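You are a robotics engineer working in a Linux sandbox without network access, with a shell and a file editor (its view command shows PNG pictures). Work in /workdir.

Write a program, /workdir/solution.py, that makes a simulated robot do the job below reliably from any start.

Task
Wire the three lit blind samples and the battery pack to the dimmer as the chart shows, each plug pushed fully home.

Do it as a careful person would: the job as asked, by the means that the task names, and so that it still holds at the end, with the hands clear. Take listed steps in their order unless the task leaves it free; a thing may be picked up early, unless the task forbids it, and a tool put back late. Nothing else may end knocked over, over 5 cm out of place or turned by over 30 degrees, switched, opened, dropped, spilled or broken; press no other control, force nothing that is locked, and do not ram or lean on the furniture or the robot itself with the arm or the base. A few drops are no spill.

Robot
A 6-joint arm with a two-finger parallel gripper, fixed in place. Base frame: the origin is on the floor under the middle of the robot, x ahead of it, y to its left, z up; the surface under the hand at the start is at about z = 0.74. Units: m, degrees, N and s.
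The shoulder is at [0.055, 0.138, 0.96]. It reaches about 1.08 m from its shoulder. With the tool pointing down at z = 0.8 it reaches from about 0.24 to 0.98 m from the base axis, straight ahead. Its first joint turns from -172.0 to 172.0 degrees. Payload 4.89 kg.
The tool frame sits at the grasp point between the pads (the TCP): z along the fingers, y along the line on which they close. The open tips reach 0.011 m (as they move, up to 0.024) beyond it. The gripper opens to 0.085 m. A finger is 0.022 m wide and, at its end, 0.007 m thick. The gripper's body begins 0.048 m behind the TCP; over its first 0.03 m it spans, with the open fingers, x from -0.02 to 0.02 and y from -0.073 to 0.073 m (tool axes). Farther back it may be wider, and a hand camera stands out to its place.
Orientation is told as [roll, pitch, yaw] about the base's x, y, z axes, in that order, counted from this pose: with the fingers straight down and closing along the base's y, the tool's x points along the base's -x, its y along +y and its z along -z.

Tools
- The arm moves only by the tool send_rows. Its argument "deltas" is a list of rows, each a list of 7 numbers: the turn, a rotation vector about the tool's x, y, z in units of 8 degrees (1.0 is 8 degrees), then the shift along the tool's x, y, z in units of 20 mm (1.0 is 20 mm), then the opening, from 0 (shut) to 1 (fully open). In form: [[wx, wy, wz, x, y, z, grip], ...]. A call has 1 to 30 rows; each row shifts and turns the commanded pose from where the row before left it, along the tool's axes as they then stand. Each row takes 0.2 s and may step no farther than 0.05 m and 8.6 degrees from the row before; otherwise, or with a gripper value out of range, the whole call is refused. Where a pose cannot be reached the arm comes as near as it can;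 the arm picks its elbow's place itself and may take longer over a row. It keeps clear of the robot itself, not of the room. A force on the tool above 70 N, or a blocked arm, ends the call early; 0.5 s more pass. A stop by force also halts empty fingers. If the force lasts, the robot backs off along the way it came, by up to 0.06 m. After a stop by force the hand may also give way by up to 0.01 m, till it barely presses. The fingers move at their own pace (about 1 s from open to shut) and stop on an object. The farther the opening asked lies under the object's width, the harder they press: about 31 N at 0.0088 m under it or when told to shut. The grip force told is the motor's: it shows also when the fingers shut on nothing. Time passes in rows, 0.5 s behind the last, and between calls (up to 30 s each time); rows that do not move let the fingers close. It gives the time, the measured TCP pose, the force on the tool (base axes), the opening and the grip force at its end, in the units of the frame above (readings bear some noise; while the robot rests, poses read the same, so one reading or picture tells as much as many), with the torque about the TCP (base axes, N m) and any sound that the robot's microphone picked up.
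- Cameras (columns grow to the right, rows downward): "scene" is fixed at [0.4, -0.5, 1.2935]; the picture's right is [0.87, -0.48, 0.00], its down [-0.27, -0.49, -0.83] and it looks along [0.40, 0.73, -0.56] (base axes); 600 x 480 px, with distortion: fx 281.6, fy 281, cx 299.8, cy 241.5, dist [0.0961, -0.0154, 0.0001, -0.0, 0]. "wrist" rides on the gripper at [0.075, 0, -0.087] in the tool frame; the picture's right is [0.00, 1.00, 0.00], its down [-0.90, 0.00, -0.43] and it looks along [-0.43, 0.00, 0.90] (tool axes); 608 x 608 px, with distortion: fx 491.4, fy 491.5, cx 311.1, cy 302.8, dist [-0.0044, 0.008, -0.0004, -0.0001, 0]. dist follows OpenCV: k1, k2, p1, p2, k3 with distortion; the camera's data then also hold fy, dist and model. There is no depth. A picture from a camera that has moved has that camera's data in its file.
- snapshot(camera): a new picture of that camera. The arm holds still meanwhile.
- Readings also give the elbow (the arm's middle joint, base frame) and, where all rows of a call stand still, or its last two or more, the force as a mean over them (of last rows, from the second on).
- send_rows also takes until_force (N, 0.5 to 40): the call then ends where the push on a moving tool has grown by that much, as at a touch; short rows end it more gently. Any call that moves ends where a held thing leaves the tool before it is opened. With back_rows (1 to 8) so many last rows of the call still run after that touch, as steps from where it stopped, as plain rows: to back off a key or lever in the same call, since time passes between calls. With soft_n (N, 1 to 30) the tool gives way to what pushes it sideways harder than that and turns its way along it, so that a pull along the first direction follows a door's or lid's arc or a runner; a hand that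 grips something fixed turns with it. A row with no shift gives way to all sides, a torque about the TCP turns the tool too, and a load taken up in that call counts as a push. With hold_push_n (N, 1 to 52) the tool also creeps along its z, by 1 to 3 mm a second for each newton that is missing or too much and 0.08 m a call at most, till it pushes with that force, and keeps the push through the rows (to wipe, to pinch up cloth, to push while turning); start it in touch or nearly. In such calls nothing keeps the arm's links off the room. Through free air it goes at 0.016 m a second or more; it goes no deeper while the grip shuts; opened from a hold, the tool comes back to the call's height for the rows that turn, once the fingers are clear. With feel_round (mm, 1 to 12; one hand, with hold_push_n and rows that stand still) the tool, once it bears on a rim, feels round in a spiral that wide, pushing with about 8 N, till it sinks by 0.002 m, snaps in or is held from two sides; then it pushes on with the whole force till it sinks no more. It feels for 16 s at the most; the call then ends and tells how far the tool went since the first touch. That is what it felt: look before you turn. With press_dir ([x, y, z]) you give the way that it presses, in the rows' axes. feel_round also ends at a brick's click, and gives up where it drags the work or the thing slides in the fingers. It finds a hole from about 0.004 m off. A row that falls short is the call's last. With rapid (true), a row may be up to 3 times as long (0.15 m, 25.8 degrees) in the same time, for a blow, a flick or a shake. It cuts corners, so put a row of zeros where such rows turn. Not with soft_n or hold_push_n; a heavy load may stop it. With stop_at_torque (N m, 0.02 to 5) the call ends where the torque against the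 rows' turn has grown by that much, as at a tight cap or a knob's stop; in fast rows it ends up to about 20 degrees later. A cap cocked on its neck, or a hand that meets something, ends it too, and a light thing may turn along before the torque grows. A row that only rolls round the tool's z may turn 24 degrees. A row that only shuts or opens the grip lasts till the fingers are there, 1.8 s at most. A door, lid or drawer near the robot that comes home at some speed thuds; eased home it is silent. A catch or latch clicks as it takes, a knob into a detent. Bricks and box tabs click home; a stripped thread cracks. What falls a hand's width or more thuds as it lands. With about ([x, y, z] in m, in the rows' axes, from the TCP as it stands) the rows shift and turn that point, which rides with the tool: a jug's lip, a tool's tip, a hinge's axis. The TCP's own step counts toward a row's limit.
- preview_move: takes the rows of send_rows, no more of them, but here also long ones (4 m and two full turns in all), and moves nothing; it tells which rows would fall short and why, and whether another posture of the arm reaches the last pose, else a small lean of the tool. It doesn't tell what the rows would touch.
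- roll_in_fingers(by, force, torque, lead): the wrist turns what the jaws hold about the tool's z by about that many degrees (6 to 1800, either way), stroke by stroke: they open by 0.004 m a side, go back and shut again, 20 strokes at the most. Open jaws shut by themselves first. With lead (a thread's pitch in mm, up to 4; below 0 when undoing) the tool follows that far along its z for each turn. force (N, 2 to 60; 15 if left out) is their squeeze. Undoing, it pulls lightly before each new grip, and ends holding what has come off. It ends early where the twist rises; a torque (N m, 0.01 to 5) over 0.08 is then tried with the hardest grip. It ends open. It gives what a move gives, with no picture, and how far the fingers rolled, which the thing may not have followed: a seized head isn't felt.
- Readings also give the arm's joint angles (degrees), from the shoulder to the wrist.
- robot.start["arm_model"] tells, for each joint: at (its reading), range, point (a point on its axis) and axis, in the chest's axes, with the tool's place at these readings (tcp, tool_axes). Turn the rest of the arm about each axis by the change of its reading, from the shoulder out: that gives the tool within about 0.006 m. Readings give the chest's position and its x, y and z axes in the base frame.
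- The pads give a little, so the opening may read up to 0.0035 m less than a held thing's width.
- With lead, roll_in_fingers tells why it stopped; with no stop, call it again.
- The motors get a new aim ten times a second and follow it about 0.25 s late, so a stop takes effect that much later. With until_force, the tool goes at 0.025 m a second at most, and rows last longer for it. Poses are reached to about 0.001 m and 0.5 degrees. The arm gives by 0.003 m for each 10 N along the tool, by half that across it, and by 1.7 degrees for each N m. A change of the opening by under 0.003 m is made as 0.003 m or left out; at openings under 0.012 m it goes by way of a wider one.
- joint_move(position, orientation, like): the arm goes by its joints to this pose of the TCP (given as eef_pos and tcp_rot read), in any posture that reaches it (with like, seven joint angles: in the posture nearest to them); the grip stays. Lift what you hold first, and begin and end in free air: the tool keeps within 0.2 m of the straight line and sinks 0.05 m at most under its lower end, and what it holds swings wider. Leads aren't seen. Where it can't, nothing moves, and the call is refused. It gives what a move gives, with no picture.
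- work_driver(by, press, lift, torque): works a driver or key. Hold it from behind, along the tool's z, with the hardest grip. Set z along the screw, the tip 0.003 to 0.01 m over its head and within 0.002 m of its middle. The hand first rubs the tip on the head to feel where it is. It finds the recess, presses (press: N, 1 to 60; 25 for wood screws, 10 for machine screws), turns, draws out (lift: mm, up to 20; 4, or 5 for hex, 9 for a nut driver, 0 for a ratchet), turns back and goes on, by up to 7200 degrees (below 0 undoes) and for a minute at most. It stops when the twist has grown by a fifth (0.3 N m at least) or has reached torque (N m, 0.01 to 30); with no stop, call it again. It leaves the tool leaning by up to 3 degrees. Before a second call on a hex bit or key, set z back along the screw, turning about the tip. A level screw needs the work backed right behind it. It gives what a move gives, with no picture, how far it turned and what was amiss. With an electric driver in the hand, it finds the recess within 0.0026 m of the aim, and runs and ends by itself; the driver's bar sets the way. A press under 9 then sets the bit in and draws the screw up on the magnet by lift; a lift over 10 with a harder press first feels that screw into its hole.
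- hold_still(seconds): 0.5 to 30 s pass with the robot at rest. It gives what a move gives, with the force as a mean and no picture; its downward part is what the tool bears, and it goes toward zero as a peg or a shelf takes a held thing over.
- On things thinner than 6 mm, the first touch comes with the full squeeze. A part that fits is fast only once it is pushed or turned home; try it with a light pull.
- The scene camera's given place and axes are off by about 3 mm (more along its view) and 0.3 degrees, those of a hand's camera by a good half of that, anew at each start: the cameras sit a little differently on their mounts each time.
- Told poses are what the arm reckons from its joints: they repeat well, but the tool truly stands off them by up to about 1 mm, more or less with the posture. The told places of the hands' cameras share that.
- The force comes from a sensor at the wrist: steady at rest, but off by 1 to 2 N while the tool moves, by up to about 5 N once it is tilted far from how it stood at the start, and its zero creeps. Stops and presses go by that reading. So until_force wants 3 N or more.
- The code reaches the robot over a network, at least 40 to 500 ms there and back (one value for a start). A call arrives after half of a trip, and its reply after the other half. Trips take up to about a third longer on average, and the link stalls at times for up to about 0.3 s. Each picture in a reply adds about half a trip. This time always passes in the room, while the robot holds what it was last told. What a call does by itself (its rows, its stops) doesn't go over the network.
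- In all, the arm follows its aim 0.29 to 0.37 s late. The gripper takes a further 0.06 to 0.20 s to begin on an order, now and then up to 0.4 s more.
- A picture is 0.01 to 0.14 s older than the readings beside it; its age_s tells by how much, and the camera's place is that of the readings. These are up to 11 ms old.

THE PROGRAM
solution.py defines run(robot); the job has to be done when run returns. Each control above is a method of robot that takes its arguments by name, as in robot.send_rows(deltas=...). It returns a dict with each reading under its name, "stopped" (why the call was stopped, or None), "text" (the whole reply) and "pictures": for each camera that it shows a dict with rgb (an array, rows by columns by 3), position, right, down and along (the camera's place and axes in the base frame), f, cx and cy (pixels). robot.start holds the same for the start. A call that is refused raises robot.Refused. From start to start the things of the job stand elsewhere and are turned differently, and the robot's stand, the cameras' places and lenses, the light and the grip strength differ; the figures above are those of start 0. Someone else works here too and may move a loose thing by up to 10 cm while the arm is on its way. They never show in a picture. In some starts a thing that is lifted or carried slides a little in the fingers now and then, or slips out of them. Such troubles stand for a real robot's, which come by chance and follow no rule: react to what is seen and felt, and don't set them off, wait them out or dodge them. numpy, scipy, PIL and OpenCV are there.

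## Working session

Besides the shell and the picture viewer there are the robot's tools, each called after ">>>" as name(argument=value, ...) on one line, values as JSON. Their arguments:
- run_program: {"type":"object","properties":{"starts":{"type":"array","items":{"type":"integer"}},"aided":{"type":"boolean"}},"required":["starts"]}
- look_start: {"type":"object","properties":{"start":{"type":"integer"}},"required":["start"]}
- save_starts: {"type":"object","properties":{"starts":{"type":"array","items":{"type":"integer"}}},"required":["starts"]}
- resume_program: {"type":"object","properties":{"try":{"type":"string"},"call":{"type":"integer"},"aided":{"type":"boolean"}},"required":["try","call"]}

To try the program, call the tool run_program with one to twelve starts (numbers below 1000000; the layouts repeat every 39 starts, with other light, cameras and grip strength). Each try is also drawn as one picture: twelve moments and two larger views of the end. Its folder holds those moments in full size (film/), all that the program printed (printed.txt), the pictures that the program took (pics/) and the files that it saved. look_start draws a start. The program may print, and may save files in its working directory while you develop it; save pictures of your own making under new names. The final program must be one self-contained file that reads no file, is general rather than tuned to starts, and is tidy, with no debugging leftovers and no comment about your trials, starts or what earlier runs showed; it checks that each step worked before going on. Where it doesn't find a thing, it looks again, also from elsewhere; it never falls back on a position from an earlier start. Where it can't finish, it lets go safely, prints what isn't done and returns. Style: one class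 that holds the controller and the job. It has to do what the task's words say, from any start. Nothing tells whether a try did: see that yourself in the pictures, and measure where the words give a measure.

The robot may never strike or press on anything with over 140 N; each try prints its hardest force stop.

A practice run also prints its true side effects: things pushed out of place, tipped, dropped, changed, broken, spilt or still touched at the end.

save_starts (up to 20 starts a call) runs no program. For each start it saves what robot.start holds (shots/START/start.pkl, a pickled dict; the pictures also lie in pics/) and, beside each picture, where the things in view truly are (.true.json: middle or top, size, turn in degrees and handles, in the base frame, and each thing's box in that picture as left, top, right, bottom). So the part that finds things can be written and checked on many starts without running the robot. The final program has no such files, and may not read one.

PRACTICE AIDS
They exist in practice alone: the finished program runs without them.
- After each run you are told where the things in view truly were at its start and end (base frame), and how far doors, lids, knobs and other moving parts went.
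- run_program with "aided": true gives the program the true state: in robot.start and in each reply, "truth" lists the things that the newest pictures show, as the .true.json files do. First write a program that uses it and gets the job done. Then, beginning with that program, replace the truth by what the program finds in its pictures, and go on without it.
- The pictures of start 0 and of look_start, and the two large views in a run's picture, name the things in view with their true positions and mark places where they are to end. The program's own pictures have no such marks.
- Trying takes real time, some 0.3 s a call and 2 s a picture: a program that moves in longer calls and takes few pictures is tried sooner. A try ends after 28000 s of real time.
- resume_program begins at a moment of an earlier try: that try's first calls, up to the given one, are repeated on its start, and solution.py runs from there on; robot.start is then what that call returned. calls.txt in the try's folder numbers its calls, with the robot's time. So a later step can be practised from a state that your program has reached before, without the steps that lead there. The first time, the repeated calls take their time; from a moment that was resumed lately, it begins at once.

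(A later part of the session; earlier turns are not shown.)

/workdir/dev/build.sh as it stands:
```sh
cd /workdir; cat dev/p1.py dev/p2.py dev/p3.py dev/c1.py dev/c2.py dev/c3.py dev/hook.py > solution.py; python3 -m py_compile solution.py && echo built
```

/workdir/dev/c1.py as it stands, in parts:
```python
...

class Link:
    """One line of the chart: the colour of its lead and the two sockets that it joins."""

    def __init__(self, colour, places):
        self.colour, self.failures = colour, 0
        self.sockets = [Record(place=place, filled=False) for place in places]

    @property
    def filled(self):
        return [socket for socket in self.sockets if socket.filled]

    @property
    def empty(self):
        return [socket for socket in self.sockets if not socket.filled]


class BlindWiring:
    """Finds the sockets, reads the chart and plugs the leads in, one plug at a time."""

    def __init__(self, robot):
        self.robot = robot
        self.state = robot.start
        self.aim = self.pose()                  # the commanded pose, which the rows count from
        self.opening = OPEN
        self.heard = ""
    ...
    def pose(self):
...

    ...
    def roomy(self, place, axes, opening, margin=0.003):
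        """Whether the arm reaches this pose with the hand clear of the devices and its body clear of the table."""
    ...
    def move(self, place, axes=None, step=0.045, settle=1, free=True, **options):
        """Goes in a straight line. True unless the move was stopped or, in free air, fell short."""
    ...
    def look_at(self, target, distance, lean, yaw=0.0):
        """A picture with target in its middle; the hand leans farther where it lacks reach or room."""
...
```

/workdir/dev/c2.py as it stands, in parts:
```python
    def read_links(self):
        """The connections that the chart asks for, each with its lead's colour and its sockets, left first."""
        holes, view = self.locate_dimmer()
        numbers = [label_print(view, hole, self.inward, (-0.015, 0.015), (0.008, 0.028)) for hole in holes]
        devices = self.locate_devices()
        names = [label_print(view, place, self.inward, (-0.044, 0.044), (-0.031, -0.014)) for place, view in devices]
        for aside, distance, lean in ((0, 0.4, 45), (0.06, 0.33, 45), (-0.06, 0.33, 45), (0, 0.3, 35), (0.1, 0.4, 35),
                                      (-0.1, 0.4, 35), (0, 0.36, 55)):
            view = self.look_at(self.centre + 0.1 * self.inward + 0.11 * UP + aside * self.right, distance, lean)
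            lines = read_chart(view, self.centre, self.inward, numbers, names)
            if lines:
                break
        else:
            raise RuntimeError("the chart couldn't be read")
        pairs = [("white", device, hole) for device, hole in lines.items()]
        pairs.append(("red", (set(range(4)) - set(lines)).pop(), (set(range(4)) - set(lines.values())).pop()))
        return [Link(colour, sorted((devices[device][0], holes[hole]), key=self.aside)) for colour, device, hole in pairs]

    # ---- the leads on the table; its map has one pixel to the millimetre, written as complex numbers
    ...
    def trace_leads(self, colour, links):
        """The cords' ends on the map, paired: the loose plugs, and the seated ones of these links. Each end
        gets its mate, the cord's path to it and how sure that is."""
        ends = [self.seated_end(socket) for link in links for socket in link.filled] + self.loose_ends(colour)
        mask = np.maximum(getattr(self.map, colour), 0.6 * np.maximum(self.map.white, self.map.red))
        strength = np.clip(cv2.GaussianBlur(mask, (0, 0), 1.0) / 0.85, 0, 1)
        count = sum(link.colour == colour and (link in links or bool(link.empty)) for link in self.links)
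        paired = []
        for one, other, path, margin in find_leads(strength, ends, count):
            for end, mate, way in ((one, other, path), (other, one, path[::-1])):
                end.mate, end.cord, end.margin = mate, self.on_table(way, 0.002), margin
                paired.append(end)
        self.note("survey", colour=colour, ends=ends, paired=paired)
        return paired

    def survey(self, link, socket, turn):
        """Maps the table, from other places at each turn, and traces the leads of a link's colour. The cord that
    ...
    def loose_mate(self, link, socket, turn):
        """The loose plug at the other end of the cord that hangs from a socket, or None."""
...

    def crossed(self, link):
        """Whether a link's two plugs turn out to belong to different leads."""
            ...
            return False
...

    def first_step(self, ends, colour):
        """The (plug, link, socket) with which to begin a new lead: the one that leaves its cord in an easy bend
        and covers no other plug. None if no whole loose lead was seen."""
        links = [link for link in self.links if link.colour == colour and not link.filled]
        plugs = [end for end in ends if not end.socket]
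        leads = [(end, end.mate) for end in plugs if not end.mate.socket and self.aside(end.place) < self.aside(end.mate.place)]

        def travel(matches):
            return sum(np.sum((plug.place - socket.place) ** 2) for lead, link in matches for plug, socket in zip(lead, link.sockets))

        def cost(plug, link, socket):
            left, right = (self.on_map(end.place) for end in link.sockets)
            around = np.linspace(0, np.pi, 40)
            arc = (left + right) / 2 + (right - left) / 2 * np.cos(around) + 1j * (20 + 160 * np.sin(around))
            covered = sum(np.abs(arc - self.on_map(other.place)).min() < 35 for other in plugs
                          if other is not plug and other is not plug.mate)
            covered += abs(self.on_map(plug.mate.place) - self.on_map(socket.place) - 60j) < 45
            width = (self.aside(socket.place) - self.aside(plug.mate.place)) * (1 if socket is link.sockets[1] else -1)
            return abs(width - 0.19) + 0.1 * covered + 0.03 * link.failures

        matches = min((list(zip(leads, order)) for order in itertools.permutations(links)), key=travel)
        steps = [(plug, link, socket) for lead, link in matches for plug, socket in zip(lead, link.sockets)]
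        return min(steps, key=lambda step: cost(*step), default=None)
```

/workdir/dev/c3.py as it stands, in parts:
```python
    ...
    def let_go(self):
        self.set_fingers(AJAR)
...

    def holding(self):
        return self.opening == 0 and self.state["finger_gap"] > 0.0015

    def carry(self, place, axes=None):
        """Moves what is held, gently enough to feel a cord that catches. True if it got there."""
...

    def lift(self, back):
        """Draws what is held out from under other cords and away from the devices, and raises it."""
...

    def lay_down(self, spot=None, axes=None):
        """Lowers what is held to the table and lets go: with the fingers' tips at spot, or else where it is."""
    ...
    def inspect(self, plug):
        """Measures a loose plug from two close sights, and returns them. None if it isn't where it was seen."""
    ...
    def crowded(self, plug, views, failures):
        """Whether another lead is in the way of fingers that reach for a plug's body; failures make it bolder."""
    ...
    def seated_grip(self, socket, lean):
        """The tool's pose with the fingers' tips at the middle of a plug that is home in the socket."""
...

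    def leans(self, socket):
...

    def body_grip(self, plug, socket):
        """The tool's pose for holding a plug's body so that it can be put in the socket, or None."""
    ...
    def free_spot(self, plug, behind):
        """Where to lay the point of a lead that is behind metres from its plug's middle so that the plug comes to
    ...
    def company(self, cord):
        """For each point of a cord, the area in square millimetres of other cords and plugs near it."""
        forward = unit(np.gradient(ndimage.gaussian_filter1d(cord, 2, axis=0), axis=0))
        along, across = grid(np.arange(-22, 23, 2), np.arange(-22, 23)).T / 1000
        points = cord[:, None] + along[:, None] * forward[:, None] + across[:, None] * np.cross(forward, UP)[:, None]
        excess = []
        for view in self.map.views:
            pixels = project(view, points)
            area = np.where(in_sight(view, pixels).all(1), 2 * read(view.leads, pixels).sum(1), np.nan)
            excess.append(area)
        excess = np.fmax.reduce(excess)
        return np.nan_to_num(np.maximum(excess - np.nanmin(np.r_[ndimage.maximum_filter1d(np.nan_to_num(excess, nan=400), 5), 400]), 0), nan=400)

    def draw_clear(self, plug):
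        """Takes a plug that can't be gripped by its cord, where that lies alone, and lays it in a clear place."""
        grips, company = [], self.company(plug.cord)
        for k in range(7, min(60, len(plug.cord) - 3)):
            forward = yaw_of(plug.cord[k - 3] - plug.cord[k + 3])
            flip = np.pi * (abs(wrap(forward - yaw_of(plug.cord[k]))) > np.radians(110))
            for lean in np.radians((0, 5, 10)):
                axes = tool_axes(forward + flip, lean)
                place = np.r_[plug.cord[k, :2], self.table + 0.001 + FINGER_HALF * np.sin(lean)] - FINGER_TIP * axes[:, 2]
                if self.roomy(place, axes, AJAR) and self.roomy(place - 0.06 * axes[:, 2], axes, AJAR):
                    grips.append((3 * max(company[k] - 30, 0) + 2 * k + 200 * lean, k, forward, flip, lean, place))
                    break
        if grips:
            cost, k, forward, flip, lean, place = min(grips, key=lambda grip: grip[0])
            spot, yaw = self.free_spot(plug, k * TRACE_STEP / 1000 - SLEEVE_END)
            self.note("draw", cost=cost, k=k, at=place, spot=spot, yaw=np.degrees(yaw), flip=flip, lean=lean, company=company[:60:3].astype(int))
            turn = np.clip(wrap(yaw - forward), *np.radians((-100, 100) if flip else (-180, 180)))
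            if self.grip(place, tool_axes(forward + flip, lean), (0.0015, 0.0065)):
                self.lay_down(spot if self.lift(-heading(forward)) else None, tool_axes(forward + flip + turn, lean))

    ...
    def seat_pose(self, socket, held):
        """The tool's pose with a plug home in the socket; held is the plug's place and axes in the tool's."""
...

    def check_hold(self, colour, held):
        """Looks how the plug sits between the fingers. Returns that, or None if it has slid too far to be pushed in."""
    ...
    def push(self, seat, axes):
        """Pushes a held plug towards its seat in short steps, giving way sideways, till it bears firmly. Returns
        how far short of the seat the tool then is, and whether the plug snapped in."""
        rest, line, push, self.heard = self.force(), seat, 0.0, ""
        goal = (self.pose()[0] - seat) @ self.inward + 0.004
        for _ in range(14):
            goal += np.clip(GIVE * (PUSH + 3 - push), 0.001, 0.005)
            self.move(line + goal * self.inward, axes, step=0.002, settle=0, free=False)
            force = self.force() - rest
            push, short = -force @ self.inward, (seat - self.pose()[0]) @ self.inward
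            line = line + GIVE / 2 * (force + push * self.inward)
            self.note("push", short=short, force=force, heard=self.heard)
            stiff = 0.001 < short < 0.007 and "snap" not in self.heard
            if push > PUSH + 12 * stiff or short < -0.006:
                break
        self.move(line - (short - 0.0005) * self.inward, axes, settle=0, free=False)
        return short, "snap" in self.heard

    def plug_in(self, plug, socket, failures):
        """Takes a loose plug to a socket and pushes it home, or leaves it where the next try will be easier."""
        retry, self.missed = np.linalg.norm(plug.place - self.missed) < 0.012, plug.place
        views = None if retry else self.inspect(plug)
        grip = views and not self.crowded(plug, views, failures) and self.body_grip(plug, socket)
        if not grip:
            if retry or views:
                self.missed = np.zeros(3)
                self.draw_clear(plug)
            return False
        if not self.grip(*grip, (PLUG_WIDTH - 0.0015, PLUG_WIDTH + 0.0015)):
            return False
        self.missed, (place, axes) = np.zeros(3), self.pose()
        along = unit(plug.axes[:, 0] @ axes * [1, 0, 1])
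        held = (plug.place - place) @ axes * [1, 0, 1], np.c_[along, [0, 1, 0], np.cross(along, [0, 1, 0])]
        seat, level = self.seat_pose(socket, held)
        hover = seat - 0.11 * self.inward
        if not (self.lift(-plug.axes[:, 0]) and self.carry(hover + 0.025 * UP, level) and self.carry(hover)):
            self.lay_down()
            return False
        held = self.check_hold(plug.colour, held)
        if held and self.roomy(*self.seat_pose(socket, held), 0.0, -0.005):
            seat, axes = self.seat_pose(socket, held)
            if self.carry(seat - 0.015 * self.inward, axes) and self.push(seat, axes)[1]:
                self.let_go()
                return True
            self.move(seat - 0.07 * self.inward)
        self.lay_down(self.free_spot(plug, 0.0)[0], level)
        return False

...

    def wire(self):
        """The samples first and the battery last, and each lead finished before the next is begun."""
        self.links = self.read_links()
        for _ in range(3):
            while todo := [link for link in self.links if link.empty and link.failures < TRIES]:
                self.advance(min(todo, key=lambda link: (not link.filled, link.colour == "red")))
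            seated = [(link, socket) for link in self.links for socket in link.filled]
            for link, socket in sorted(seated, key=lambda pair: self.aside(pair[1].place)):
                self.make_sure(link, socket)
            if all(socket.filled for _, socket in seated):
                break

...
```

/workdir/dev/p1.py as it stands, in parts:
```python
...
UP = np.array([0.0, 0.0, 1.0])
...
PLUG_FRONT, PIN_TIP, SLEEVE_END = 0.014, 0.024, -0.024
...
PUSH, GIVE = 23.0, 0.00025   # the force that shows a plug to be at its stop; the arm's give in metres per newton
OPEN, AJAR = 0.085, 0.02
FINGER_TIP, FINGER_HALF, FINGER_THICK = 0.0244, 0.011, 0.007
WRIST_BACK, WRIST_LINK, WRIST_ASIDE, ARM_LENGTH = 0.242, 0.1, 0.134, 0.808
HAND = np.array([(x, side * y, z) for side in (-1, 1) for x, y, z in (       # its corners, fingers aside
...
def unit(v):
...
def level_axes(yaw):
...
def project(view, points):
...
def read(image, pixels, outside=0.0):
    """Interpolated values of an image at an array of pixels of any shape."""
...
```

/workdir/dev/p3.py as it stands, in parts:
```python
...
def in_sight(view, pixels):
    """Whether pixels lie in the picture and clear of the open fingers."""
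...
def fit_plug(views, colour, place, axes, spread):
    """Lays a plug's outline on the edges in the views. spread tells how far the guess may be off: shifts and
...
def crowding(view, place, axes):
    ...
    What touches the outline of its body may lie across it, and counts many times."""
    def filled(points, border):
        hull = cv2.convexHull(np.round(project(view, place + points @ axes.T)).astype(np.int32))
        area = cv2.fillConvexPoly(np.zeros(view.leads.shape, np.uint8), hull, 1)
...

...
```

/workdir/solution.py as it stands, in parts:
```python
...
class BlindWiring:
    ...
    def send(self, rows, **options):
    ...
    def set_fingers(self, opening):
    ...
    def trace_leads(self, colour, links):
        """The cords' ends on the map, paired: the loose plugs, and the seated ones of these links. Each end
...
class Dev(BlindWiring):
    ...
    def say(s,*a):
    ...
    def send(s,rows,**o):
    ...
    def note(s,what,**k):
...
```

View /workdir/dev/a.png

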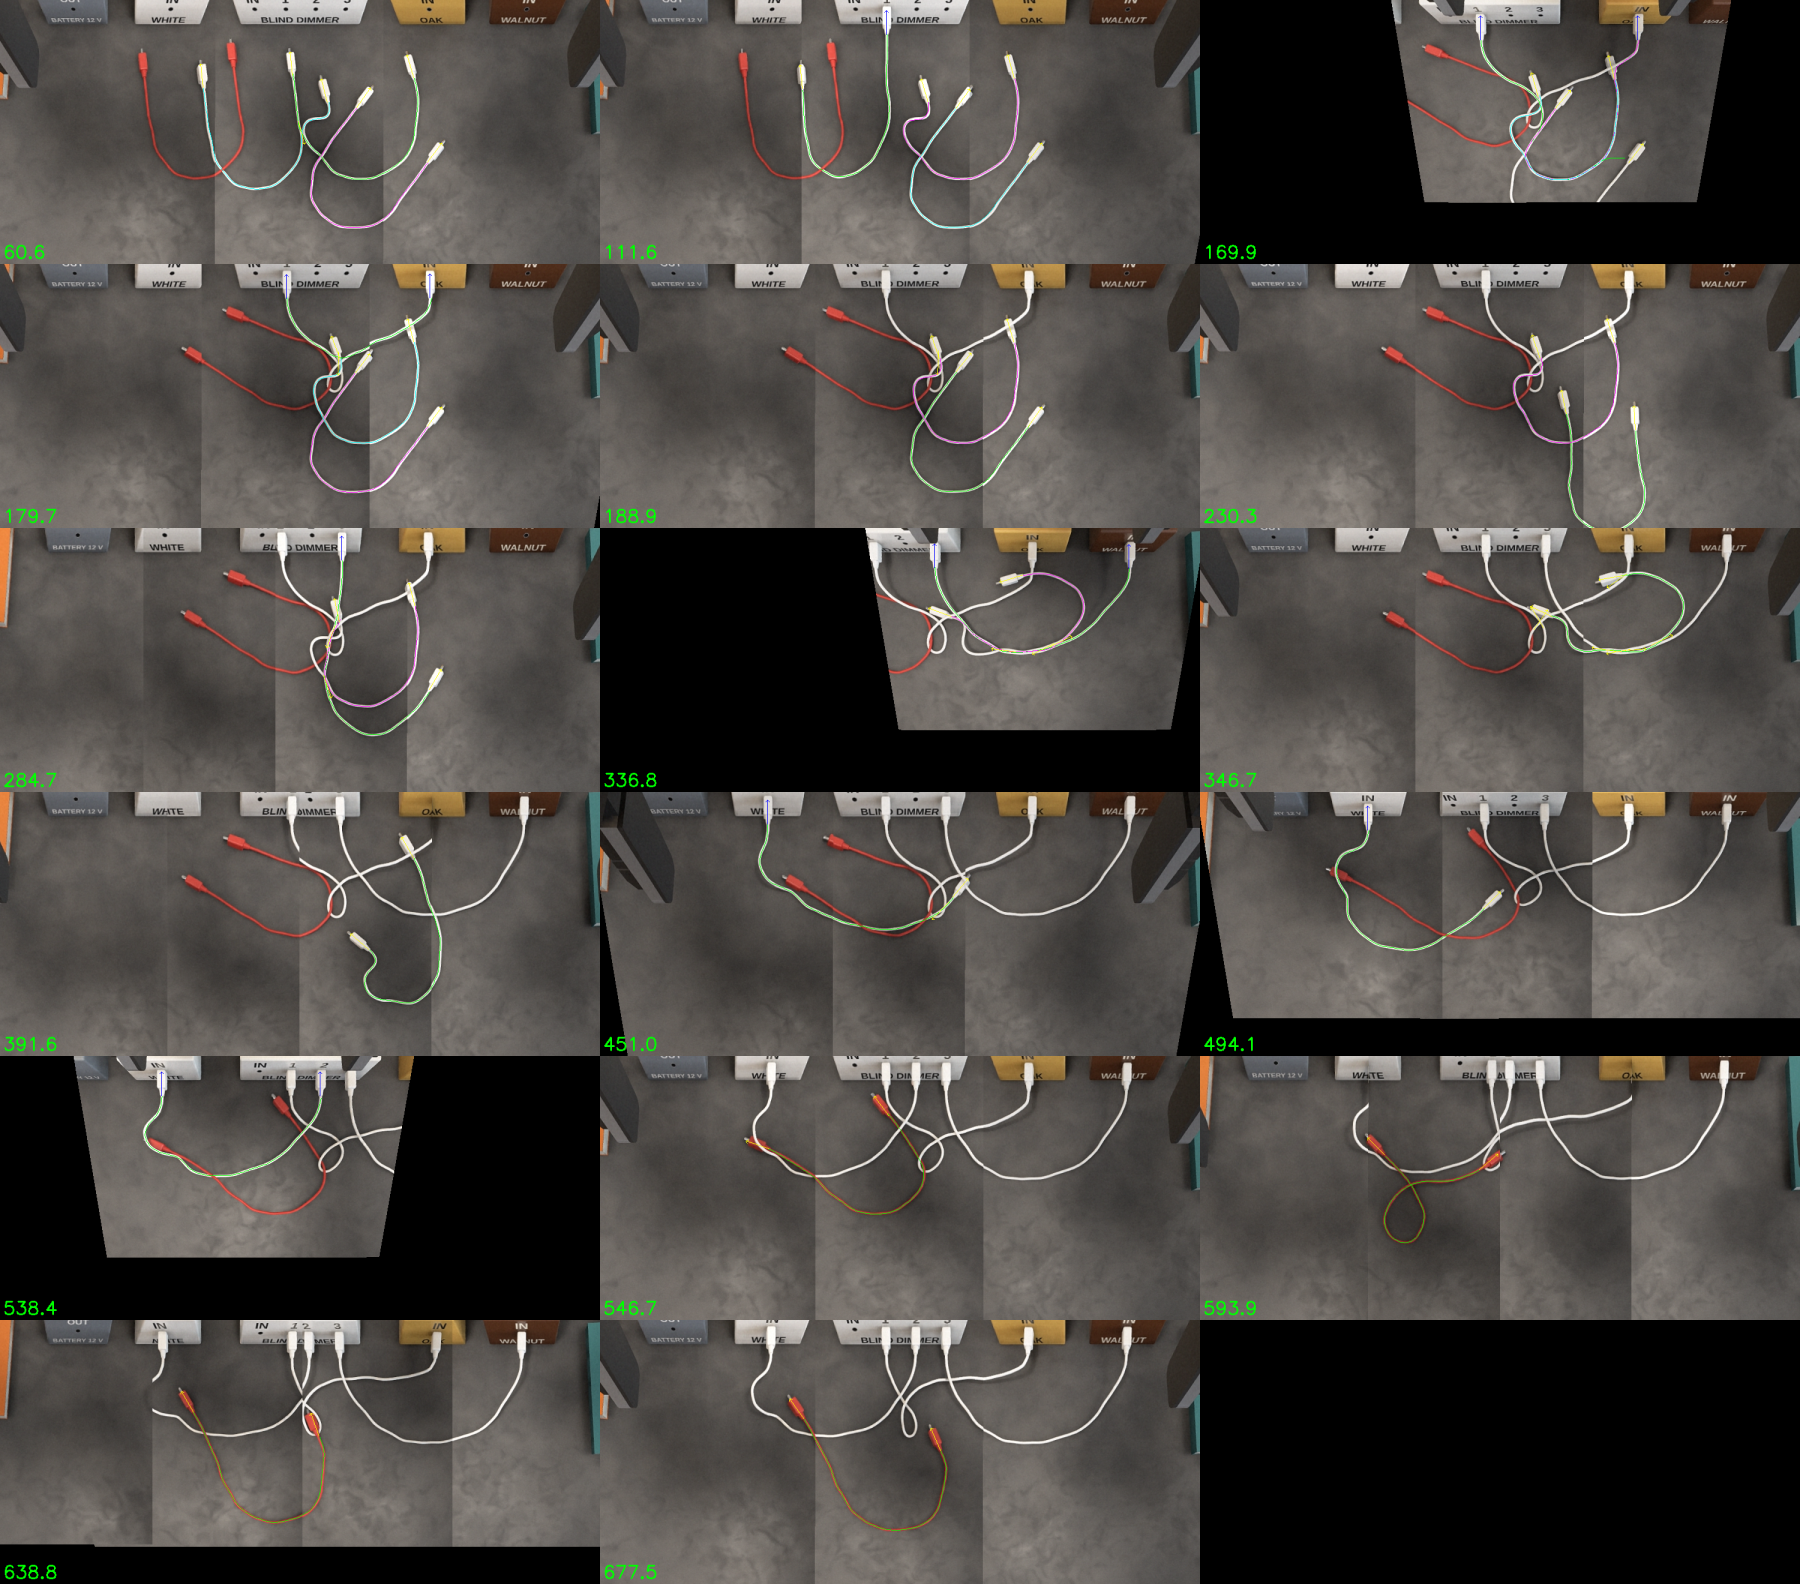

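```bash
cd /workdir && python3 - <<'E'
import re
def sub(s,a,b,n=1):
    assert s.count(a)>=1,a
    return s.replace(a,b)
s=open('dev/c1.py').read()
a=s.index("class Link:");b=s.index("class BlindWiring")
s=s[:a]+'''def filled(link):
    """The sockets of a link, which is one line of the chart, that have their plugs."""
    return [socket for socket in link.sockets if socket.filled]


def empty(link):
    return [socket for socket in link.sockets if not socket.filled]


'''+s[b:]
open('dev/c1.py','w').write(s)

s=open('dev/c2.py').read()
s=sub(s,'''        return [Link(colour, sorted((devices[device][0], holes[hole]), key=self.aside)) for colour, device, hole in pairs]
''','''        return [Record(colour=colour, failures=0, sockets=[Record(place=place, filled=False) for place in
                                                           sorted((devices[device][0], holes[hole]), key=self.aside)])
                for colour, device, hole in pairs]
''')
s=sub(s,'''        count = sum(link.colour == colour and (link in links or bool(link.empty)) for link in self.links)
''','''        count = sum(link.colour == colour and bool(link.empty) for link in self.links) + sum(not link.empty for link in links)
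''')
s=sub(s,"return abs(width - 0.19) + 0.1 * covered + 0.03 * link.failures","return abs(width - 0.19) + 0.1 * covered + 0.03 * link.failures + 0.1 * max(5 - plug.margin, 0)")
s=sub(s,'''        """The (plug, link, socket) with which to begin a new lead: the one that leaves its cord in an easy bend
        and covers no other plug. None if no whole loose lead was seen."""''','''        """The (plug, link, socket) with which to begin a new lead: one that is surely traced, leaves its cord in
        an easy bend and covers no other plug. None if no whole loose lead was seen."""''')
open('dev/c2.py','w').write(s)

s=open('dev/c3.py').read()
s=sub(s,'''        excess = []
        for view in self.map.views:
            pixels = project(view, points)
            area = np.where(in_sight(view, pixels).all(1), 2 * read(view.leads, pixels).sum(1), np.nan)
            excess.append(area)
        excess = np.fmax.reduce(excess)
        return np.nan_to_num(np.maximum(excess - np.nanmin(np.r_[ndimage.maximum_filter1d(np.nan_to_num(excess, nan=400), 5), 400]), 0), nan=400)
''','''        areas = np.zeros(len(cord))
        for view in self.map.views:
            pixels = project(view, points)
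            areas = np.maximum(areas, 2 * read(view.leads, pixels).sum(1) * in_sight(view, pixels).all(1))
        areas[areas == 0] = 600                 # what no picture shows counts as crowded
        return np.maximum(areas - ndimage.maximum_filter1d(areas, 5).min(), 0)
''')
a=s.index("    def plug_in(");
s=s[:a]+'''    def pick_up(self, plug, link, socket):
        """Grips a loose plug's body and returns its place and axes in the tool's. A plug that can't be gripped
        where it lies is drawn clear for the next try."""
        again, self.missed = np.linalg.norm(plug.place - self.missed) < 0.012, plug.place
        views = None if again else self.inspect(plug)
        grip = views and not self.crowded(plug, views, link.failures) and self.body_grip(plug, socket)
        if grip and self.grip(*grip, PLUG_GAP):
            self.missed, (place, axes) = np.zeros(3), self.pose()
            along = unit(plug.axes[:, 0] @ axes * [1, 0, 1])
            return (plug.place - place) @ axes * [1, 0, 1], np.c_[along, [0, 1, 0], np.cross(along, [0, 1, 0])]
        if not grip and (again or views):
            self.missed = np.zeros(3)
            self.draw_clear(plug)
        return None

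    def plug_in(self, plug, link, socket):
        """Takes a loose plug to a socket and pushes it home, or lays it down for another try."""
        held = self.pick_up(plug, link, socket)
        if not held:
            return
        seat, level = self.seat_pose(socket, held)
        hover = seat - 0.11 * self.inward
        if not (self.lift(-plug.axes[:, 0]) and self.carry(hover + 0.025 * UP, level) and self.carry(hover)):
            self.lay_down()
            return
        held, stuck = self.check_hold(plug.colour, held), False
        if held and self.roomy(*self.seat_pose(socket, held), 0.0, -0.005):
            seat, axes = self.seat_pose(socket, held)
            socket.filled = self.carry(seat - 0.015 * self.inward, axes) and self.push(seat, axes)
            if socket.filled:
                self.let_go()
                return
            self.move(seat - 0.03 * self.inward, step=0.005, free=False)
            self.move(seat - 0.07 * self.inward)
            stuck = self.state["finger_gap"] < PLUG_GAP[0]
        self.lay_down(self.free_spot(plug, 0.0)[0], level)
        if stuck:
            socket.filled = True
            self.make_sure(link, socket)

    # ---- seated plugs

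    def standing_out(self, link, socket):
        """How far the plug in a socket stands out from home, by two close sights; None if they don't show it."""
        home = socket.place - PLUG_FRONT * self.inward
        self.opening = OPEN
        views = [self.look_at(home, 0.24, 8, yaw) for yaw in (-35, 35)]
        place, axes, share = fit_plug(views, link.colour, home, level_axes(self.facing), [0.004, 0.001, 0.001, 0.1, 0.03, 0.04])
        self.note("seated", place=place, axes=axes, share=share, out=(home - place) @ self.inward, views=views)
        return (home - place) @ self.inward if share > 0.7 else None

    def grip_seated(self, socket, out):
        seat, axes = self.seated_grip(socket, (self.leans(socket) or [np.radians(40)])[0])
        return self.grip(seat - out * self.inward, axes, PLUG_GAP) and (seat, axes)

    def make_sure(self, link, socket):
        """Looks whether a socket has a plug and whether that is fully home, and presses it again if in doubt."""
        for allowed in (0.0008, 0.002, 0.002):
            out = self.standing_out(link, socket)
            if out is None and not socket.filled:
                return
            if out is not None and socket.filled and -0.0015 < out < allowed:
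                return
            grip = self.grip_seated(socket, 0.004 if out is None else max(out, 0.0))
            socket.filled = bool(grip) or (socket.filled and out is not None)
            if grip:
                self.push(*grip)
                self.let_go()

    def unplug(self, socket):
        grip = self.grip_seated(socket, 0.0)
        if grip:
            self.move(grip[0] - 0.03 * self.inward, step=0.003, free=False)
            socket.filled = not self.holding()
            self.carry(grip[0] - 0.11 * self.inward)
            self.lay_down()

    # ---- the job

    def review(self, link):
        """When a link's plug can't be found, checks what has been taken for done."""
        for socket in link.sockets:
            self.make_sure(link, socket)
        for other in self.links:
            if other.colour == link.colour and not other.empty and self.crossed(other):
                self.unplug(other.sockets[0])

    def advance(self, link):
        """Tries to seat one more plug, of this link or of another that is easier to begin."""
        if link.filled:
            plug, socket = self.loose_mate(link, link.filled[0], link.failures), link.empty[0]
        else:
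            plug, link, socket = self.first_step(self.survey(link, None, link.failures), link.colour) or (None, link, None)
        if plug:
            self.note("step", plug=plug.place, socket=socket.place)
            self.plug_in(plug, link, socket)
            if not link.empty and self.crossed(link):
                self.unplug(socket)
        elif link.failures % 3 == 2:
            self.review(link)
        link.failures += not (plug and socket.filled)

'''+s[s.index("    def wire("):]
s=sub(s,'''giving way sideways, till it bears firmly. Returns
        how far short of the seat the tool then is, and whether the plug snapped in."""''','''giving way sideways, till it bears firmly.
        True if it was heard to snap in."""''')
s=sub(s,'return short, "snap" in self.heard','return "snap" in self.heard')
s=sub(s,"(0.0015, 0.0065)","CORD_GAP").replace('> 0.0015\n','> CORD_GAP[0]\n')
open('dev/c3.py','w').write(s)
for f in('dev/c2.py','dev/c3.py'):
    s=open(f).read()
    s=re.sub(r'\b(link|other)\.(filled|empty)\b',r'\2(\1)',s)
    open(f,'w').write(s)
s=open('dev/p1.py').read()
s=sub(s,"OPEN, AJAR = 0.085, 0.02\n","OPEN, AJAR = 0.085, 0.02\nPLUG_GAP, CORD_GAP = (0.0115, 0.0145), (0.0015, 0.0065)       # what the opening reads with one of these held\n")
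open('dev/p1.py','w').write(s)
s=open('dev/p3.py').read()
s=s.replace("def filled(points, border)","def covered(points, border)").replace("filled(","covered(")
open('dev/p3.py','w').write(s)
E
grep -n "filled\b\|empty\b" dev/c2.py dev/c3.py | cut -c1-170; sh dev/build.sh; python3 -m pyflakes solution.py 2>&1 | head
```

```text
dev/c2.py:18:        return [Record(colour=colour, failures=0, sockets=[Record(place=place, filled=False) for place in
dev/c2.py:66:        seated = [self.seated_end(socket).point for link in self.links for socket in filled(link)]
dev/c2.py:79:        ends = [self.seated_end(socket) for link in links for socket in filled(link)] + self.loose_ends(colour)
dev/c2.py:82:        count = sum(link.colour == colour and bool(empty(link)) for link in self.links) + sum(not empty(link) for link in links)
dev/c2.py:100:                                              if other is link or (other.colour == link.colour and empty(other))])
dev/c2.py:117:        links = [link for link in self.links if link.colour == colour and not filled(link)]
dev/c3.py:73:                                                         for link in self.links for socket in filled(link))
dev/c3.py:221:            socket.filled = self.carry(seat - 0.015 * self.inward, axes) and self.push(seat, axes)
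dev/c3.py:222:            if socket.filled:
dev/c3.py:230:            socket.filled = True
dev/c3.py:252:            if out is None and not socket.filled:
dev/c3.py:254:            if out is not None and socket.filled and -0.0015 < out < allowed:
dev/c3.py:257:            socket.filled = bool(grip) or (socket.filled and out is not None)
dev/c3.py:266:            socket.filled = not self.holding()
dev/c3.py:277:            if other.colour == link.colour and not empty(other) and self.crossed(other):
dev/c3.py:282:        if filled(link):
dev/c3.py:283:            plug, socket = self.loose_mate(link, filled(link)[0], link.failures), empty(link)[0]
dev/c3.py:289:            if not empty(link) and self.crossed(link):
dev/c3.py:293:        link.failures += not (plug and socket.filled)
dev/c3.py:299:            while todo := [link for link in self.links if empty(link) and link.failures < TRIES]:
dev/c3.py:300:                self.advance(min(todo, key=lambda link: (not filled(link), link.colour == "red")))
dev/c3.py:301:            seated = [(link, socket) for link in self.links for socket in filled(link)]
dev/c3.py:304:            if all(socket.filled for _, socket in seated):
dev/c3.py:317:            for socket in empty(link):
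built
python3.13: No module named pyflakes
```

```bash
cd /workdir && cat > dev/faults.py <<'E'

class Faulty(Dev):
    def __init__(s,robot):
        super().__init__(robot); s.rng=np.random.default_rng(int(robot.start['pictures']['wrist']['rgb'].astype(np.int64).sum())); s.fault=None; s.log=[]; s.wrong=s.rng.random()<0.5
    def drop(s):
        s.set_fingers(0.03); s.send([[0]*6+[0.03/OPEN]]*2)
    def pick_up(s,plug,link,socket):
        held=super().pick_up(plug,link,socket); s.fault=None; s.carries=0
        if held and s.rng.random()<0.4 and len(s.log)<6:
            s.fault=s.rng.choice(['drop1','drop2','drop3','drop4','miss','slide','slide','half']); s.log.append(str(s.fault)); s.say('FAULT',s.fault)
            if s.fault=='slide':
                d=s.rng.uniform(-1,1,3)*[.004,0,.003]; p=s.rng.uniform(-.15,.15); s.say('FAULT true slide',-d,np.degrees(p))
                held=held[0]+held[1]@d,held[1]@Rotation.from_euler('y',p).as_matrix()
        return held
    def carry(s,place,axes=None):
        if s.fault and s.fault.startswith('drop'):
            s.carries+=1
            if s.carries==int(s.fault[4])+1:
                if s.fault=='drop2': super().carry((s.aim[0]+place)/2)
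                if s.fault=='drop4': super().carry(place,axes)
                s.fault=None; s.drop(); s.set_fingers(0.0); return False
        return super().carry(place,axes)
    def push(s,seat,axes):
        f,s.fault=s.fault,None
        if f=='miss':
            a=s.rng.uniform(0,6.3); d=0.003*(np.cos(a)*s.right+np.sin(a)*UP); seat=seat+d; s.move(s.aim[0]+d)
        if f=='half':
            s.move(seat-0.003*s.inward,axes,step=.002,free=False); s.set_fingers(AJAR); s.move(s.aim[0]-0.04*s.aim[1][:,2]); s.set_fingers(0.0); return False
        return super().push(seat,axes)
    def loose_mate(s,link,socket,turn):
        m=super().loose_mate(link,socket,turn)
        if s.wrong and m and link.colour=='white' and empty(link) and s.rng.random()<0.6:
            others=[e for e in s.trace_leads('white',[link]) if not e.socket and not e.mate.socket]
            if others:
                s.wrong=False; s.log.append('wrong'); s.say('FAULT wrong mate'); return min(others,key=lambda e:np.linalg.norm(e.place-empty(link)[0].place))
        return m
    def dump(s,**k):
        super().dump(**k); print(s.log)
Dev=Faulty
E
sh dev/build.sh; cat dev/faults.py >> solution.py; python3 -m py_compile solution.py
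```

```text
built
```

>>> run_program(starts=[28,29,31,32,33,34,35,36], aided=true)

```text
start 28: the program ran to its end; ended at 938 s after 562 calls; force stops 0; side effects: none; picture: runs/012_start28/film.png
truly, at the start (base frame, m): red lead middle [0.478, 0.332, 0.744]; red plug middle [0.566, 0.453, 0.746], turned -66.0 degrees; red plug middle [0.619, 0.31, 0.747], turned -65.0 degrees; white lead middle [0.568, 0.218, 0.743]; white plug middle [0.701, 0.276, 0.746], turned -98.0 degrees; white plug middle [0.681, 0.127, 0.746], turned -98.0 degrees; white lead middle [0.54, -0.054, 0.743]; white plug middle [0.623, 0.065, 0.746], turned -71.0 degrees; white plug middle [0.685, -0.073, 0.746], turned -66.0 degrees; white lead middle [0.488, -0.047, 0.744]; white plug middle [0.626, -0.025, 0.746], turned -112.0 degrees; white plug middle [0.583, -0.159, 0.746], turned -111.0 degrees
truly, at the end (base frame, m): red lead middle [0.631, 0.32, 0.757]; red plug middle [0.735, 0.47, 0.775], turned -90.0 degrees; red plug middle [0.735, 0.17, 0.775], turned -90.0 degrees; white lead middle [0.621, 0.198, 0.754]; white plug middle [0.735, 0.32, 0.775], turned -90.0 degrees; white plug middle [0.735, 0.076, 0.775], turned -90.0 degrees; white lead middle [0.62, -0.001, 0.756]; white plug middle [0.735, 0.122, 0.775], turned -90.0 degrees; white plug middle [0.735, -0.12, 0.775], turned -90.0 degrees; white lead middle [0.631, -0.119, 0.755]; white plug middle [0.735, 0.03, 0.775], turned -90.0 degrees; white plug middle [0.735, -0.27, 0.775], turned -91.0 degrees
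['drop3', 'drop3', 'slide', 'drop2', 'drop3', 'wrong']
filled [[1, 1], [1, 1], [1, 1], [1, 1]] fail [1, 4, 3, 1] pics 155 clock 938.2 real 1161

start 29: the program ran to its end; ended at 862 s after 478 calls; force stops 0; side effects: none; picture: runs/012_start29/film.png
truly, at the start (base frame, m): red lead middle [0.636, 0.264, 0.744]; red plug middle [0.727, 0.378, 0.746], turned -70.0 degrees; red plug middle [0.779, 0.237, 0.746], turned -70.0 degrees; white lead middle [0.617, 0.217, 0.743]; white plug middle [0.747, 0.282, 0.746], turned -95.0 degrees; white plug middle [0.736, 0.133, 0.746], turned -95.0 degrees; white lead middle [0.64, 0.002, 0.743]; white plug middle [0.767, 0.073, 0.746], turned -92.0 degrees; white plug middle [0.762, -0.076, 0.746], turned -92.0 degrees; white lead middle [0.637, -0.223, 0.743]; white plug middle [0.734, -0.114, 0.746], turned -73.0 degrees; white plug middle [0.778, -0.258, 0.746], turned -73.0 degrees
truly, at the end (base frame, m): red lead middle [0.731, 0.319, 0.757]; red plug middle [0.835, 0.47, 0.775], turned -90.0 degrees; red plug middle [0.835, 0.17, 0.775], turned -90.0 degrees; white lead middle [0.721, 0.199, 0.753]; white plug middle [0.835, 0.32, 0.775], turned -89.0 degrees; white plug middle [0.835, 0.076, 0.775], turned -90.0 degrees; white lead middle [0.72, 0.0, 0.755]; white plug middle [0.835, 0.122, 0.775], turned -90.0 degrees; white plug middle [0.834, -0.12, 0.774], turned -90.0 degrees; white lead middle [0.731, -0.123, 0.785]; white plug middle [0.835, 0.03, 0.775], turned -89.0 degrees; white plug middle [0.835, -0.27, 0.775], turned -91.0 degrees
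['drop4', 'miss', 'drop3', 'half', 'slide', 'slide']
filled [[1, 1], [1, 1], [1, 1], [1, 1]] fail [0, 2, 1, 1] pics 125 clock 861.7 real 983

start 31: the program ran to its end; ended at 718 s after 372 calls; force stops 0; side effects: none; picture: runs/012_start31/film.png
truly, at the start (base frame, m): red lead middle [0.597, 0.422, 0.743]; red plug middle [0.742, 0.437, 0.746], turned -115.0 degrees; red plug middle [0.678, 0.302, 0.747], turned -116.0 degrees; white lead middle [0.647, 0.257, 0.743]; white plug middle [0.781, 0.313, 0.746], turned -98.0 degrees; white plug middle [0.76, 0.165, 0.746], turned -98.0 degrees; white lead middle [0.636, 0.004, 0.744]; white plug middle [0.692, 0.139, 0.746], turned -54.0 degrees; white plug middle [0.78, 0.017, 0.746], turned -54.0 degrees; white lead middle [0.6, -0.124, 0.743]; white plug middle [0.736, -0.077, 0.747], turned -103.0 degrees; white plug middle [0.707, -0.224, 0.746], turned -102.0 degrees
truly, at the end (base frame, m): red lead middle [0.731, 0.37, 0.756]; red plug middle [0.835, 0.52, 0.775], turned -90.0 degrees; red plug middle [0.835, 0.22, 0.775], turned -90.0 degrees; white lead middle [0.721, 0.25, 0.754]; white plug middle [0.835, 0.37, 0.775], turned -90.0 degrees; white plug middle [0.835, 0.126, 0.775], turned -90.0 degrees; white lead middle [0.72, 0.05, 0.755]; white plug middle [0.834, 0.172, 0.774], turned -90.0 degrees; white plug middle [0.835, -0.07, 0.775], turned -90.0 degrees; white lead middle [0.731, -0.071, 0.755]; white plug middle [0.835, 0.08, 0.775], turned -90.0 degrees; white plug middle [0.835, -0.22, 0.775], turned -91.0 degrees
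['drop3', 'drop3', 'slide']
filled [[1, 1], [1, 1], [1, 1], [1, 1]] fail [1, 1, 0, 0] pics 103 clock 718.0 real 802

start 32: the program ran to its end; ended at 582 s after 370 calls; force stops 0; side effects: none; picture: runs/012_start32/film.png
truly, at the start (base frame, m): red lead middle [0.55, 0.496, 0.743]; red plug middle [0.677, 0.568, 0.746], turned -92.0 degrees; red plug middle [0.673, 0.418, 0.746], turned -92.0 degrees; white lead middle [0.543, 0.113, 0.743]; white plug middle [0.649, 0.213, 0.746], turned -78.0 degrees; white plug middle [0.681, 0.066, 0.746], turned -78.0 degrees; white lead middle [0.574, 0.03, 0.743]; white plug middle [0.652, 0.145, 0.746], turned -62.0 degrees; white plug middle [0.723, 0.013, 0.746], turned -62.0 degrees; white lead middle [0.472, -0.148, 0.743]; white plug middle [0.58, -0.051, 0.746], turned -79.0 degrees; white plug middle [0.609, -0.198, 0.746], turned -79.0 degrees
truly, at the end (base frame, m): red lead middle [0.631, 0.37, 0.757]; red plug middle [0.735, 0.52, 0.775], turned -90.0 degrees; red plug middle [0.735, 0.22, 0.776], turned -90.0 degrees; white lead middle [0.621, 0.245, 0.754]; white plug middle [0.735, 0.37, 0.775], turned -90.0 degrees; white plug middle [0.735, 0.126, 0.775], turned -90.0 degrees; white lead middle [0.622, 0.058, 0.755]; white plug middle [0.735, 0.172, 0.775], turned -89.0 degrees; white plug middle [0.735, -0.07, 0.775], turned -90.0 degrees; white lead middle [0.631, -0.07, 0.757]; white plug middle [0.734, 0.08, 0.776], turned -90.0 degrees; white plug middle [0.735, -0.22, 0.775], turned -90.0 degrees
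['slide', 'drop2', 'slide', 'drop2', 'slide']
filled [[1, 1], [1, 1], [1, 1], [1, 1]] fail [1, 0, 0, 1] pics 101 clock 582.2 real 717

start 33: the program ran to its end; ended at 629 s after 402 calls; force stops 0; side effects: none; picture: runs/012_start33/film.png
truly, at the start (base frame, m): red lead middle [0.533, 0.391, 0.743]; red plug middle [0.663, 0.457, 0.746], turned -94.0 degrees; red plug middle [0.652, 0.307, 0.746], turned -94.0 degrees; white lead middle [0.656, 0.146, 0.744]; white plug middle [0.757, 0.258, 0.746], turned -73.0 degrees; white plug middle [0.793, 0.111, 0.746], turned -74.0 degrees; white lead middle [0.668, 0.1, 0.743]; white plug middle [0.788, 0.184, 0.746], turned -86.0 degrees; white plug middle [0.798, 0.034, 0.746], turned -86.0 degrees; white lead middle [0.64, -0.113, 0.743]; white plug middle [0.762, -0.034, 0.746], turned -88.0 degrees; white plug middle [0.766, -0.184, 0.746], turned -88.0 degrees
truly, at the end (base frame, m): red lead middle [0.731, 0.419, 0.757]; red plug middle [0.835, 0.57, 0.775], turned -90.0 degrees; red plug middle [0.835, 0.27, 0.775], turned -90.0 degrees; white lead middle [0.721, 0.298, 0.755]; white plug middle [0.835, 0.42, 0.775], turned -90.0 degrees; white plug middle [0.835, 0.176, 0.775], turned -90.0 degrees; white lead middle [0.721, 0.102, 0.754]; white plug middle [0.835, 0.222, 0.775], turned -90.0 degrees; white plug middle [0.835, -0.02, 0.775], turned -90.0 degrees; white lead middle [0.731, -0.02, 0.756]; white plug middle [0.835, 0.13, 0.775], turned -90.0 degrees; white plug middle [0.835, -0.17, 0.775], turned -90.0 degrees
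['slide', 'slide', 'slide']
filled [[1, 1], [1, 1], [1, 1], [1, 1]] fail [0, 0, 0, 1] pics 105 clock 629.2 real 795

start 34: the program ran to its end; ended at 886 s after 535 calls; force stops 0; side effects: none; picture: runs/012_start34/film.png
truly, at the start (base frame, m): red lead middle [0.532, 0.39, 0.744]; red plug middle [0.653, 0.477, 0.746], turned -85.0 degrees; red plug middle [0.658, 0.321, 0.746], turned -83.0 degrees; white lead middle [0.611, 0.278, 0.743]; white plug middle [0.751, 0.316, 0.746], turned -108.0 degrees; white plug middle [0.71, 0.171, 0.746], turned -106.0 degrees; white lead middle [0.596, 0.019, 0.743]; white plug middle [0.727, 0.083, 0.746], turned -95.0 degrees; white plug middle [0.714, -0.066, 0.746], turned -95.0 degrees; white lead middle [0.482, -0.113, 0.743]; white plug middle [0.578, -0.004, 0.747], turned -73.0 degrees; white plug middle [0.623, -0.147, 0.746], turned -73.0 degrees
truly, at the end (base frame, m): red lead middle [0.681, 0.32, 0.756]; red plug middle [0.784, 0.47, 0.774], turned -90.0 degrees; red plug middle [0.785, 0.17, 0.775], turned -90.0 degrees; white lead middle [0.671, 0.201, 0.754]; white plug middle [0.785, 0.32, 0.775], turned -90.0 degrees; white plug middle [0.785, 0.076, 0.775], turned -91.0 degrees; white lead middle [0.67, 0.002, 0.756]; white plug middle [0.784, 0.122, 0.774], turned -90.0 degrees; white plug middle [0.785, -0.12, 0.775], turned -90.0 degrees; white lead middle [0.682, -0.117, 0.755]; white plug middle [0.785, 0.03, 0.775], turned -90.0 degrees; white plug middle [0.785, -0.27, 0.775], turned -90.0 degrees
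['slide', 'drop2', 'miss', 'wrong', 'drop3', 'drop4']
filled [[1, 1], [1, 1], [1, 1], [1, 1]] fail [1, 3, 2, 0] pics 139 clock 885.8 real 1139

start 35: the program ran to its end; ended at 1340 s after 636 calls; force stops 0; side effects: none; picture: runs/012_start35/film.png
truly, at the start (base frame, m): red lead middle [0.538, 0.195, 0.743]; red plug middle [0.648, 0.291, 0.746], turned -80.0 degrees; red plug middle [0.674, 0.144, 0.746], turned -80.0 degrees; white lead middle [0.59, 0.034, 0.744]; white plug middle [0.722, 0.102, 0.746], turned -90.0 degrees; white plug middle [0.708, -0.043, 0.746], turned -89.0 degrees; white lead middle [0.633, 0.023, 0.743]; white plug middle [0.779, 0.06, 0.746], turned -100.0 degrees; white plug middle [0.728, -0.081, 0.746], turned -112.0 degrees; white lead middle [0.563, -0.145, 0.743]; white plug middle [0.707, -0.163, 0.746], turned -128.0 degrees; white plug middle [0.615, -0.281, 0.746], turned -128.0 degrees; teal catalogue middle [0.774, -0.505, 0.749], turned -87.0 degrees
truly, at the end (base frame, m): red lead middle [0.732, 0.268, 0.755]; red plug middle [0.835, 0.42, 0.775], turned -90.0 degrees; red plug middle [0.835, 0.12, 0.775], turned -90.0 degrees; white lead middle [0.721, 0.142, 0.754]; white plug middle [0.835, 0.27, 0.775], turned -89.0 degrees; white plug middle [0.835, 0.026, 0.775], turned -90.0 degrees; white lead middle [0.721, -0.049, 0.754]; white plug middle [0.835, 0.072, 0.775], turned -90.0 degrees; white plug middle [0.835, -0.17, 0.775], turned -90.0 degrees; white lead middle [0.732, -0.169, 0.756]; white plug middle [0.835, -0.02, 0.775], turned -90.0 degrees; white plug middle [0.835, -0.32, 0.775], turned -90.0 degrees
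['drop3', 'wrong', 'slide', 'drop4', 'drop1', 'drop2']
filled [[1, 1], [1, 1], [1, 1], [1, 1]] fail [4, 0, 7, 1] pics 178 clock 1339.9 real 1539

start 36: the program ran to its end; ended at 755 s after 374 calls; force stops 0; side effects: none; picture: runs/012_start36/film.png
truly, at the start (base frame, m): red lead middle [0.508, 0.476, 0.743]; red plug middle [0.641, 0.535, 0.746], turned -97.0 degrees; red plug middle [0.623, 0.386, 0.746], turned -97.0 degrees; white lead middle [0.516, 0.214, 0.744]; white plug middle [0.66, 0.23, 0.746], turned -115.0 degrees; white plug middle [0.597, 0.094, 0.746], turned -115.0 degrees; white lead middle [0.571, 0.114, 0.743]; white plug middle [0.7, 0.181, 0.746], turned -94.0 degrees; white plug middle [0.69, 0.031, 0.746], turned -94.0 degrees; white lead middle [0.553, -0.128, 0.743]; white plug middle [0.677, -0.052, 0.746], turned -90.0 degrees; white plug middle [0.678, -0.202, 0.746], turned -90.0 degrees
truly, at the end (base frame, m): red lead middle [0.631, 0.37, 0.757]; red plug middle [0.735, 0.22, 0.775], turned -90.0 degrees; white lead middle [0.621, 0.247, 0.755]; white plug middle [0.735, 0.37, 0.775], turned -90.0 degrees; white plug middle [0.735, 0.126, 0.775], turned -90.0 degrees; white lead middle [0.621, 0.054, 0.754]; white plug middle [0.735, 0.172, 0.775], turned -90.0 degrees; white plug middle [0.735, -0.07, 0.775], turned -90.0 degrees; white lead middle [0.631, -0.074, 0.784]; white plug middle [0.735, 0.079, 0.775], turned -89.0 degrees; white plug middle [0.735, -0.22, 0.775], turned -90.0 degrees
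['wrong', 'miss', 'drop3', 'slide', 'slide']
filled [[1, 1], [1, 1], [1, 1], [1, 1]] fail [0, 0, 2, 0] pics 101 clock 754.9 real 869
```

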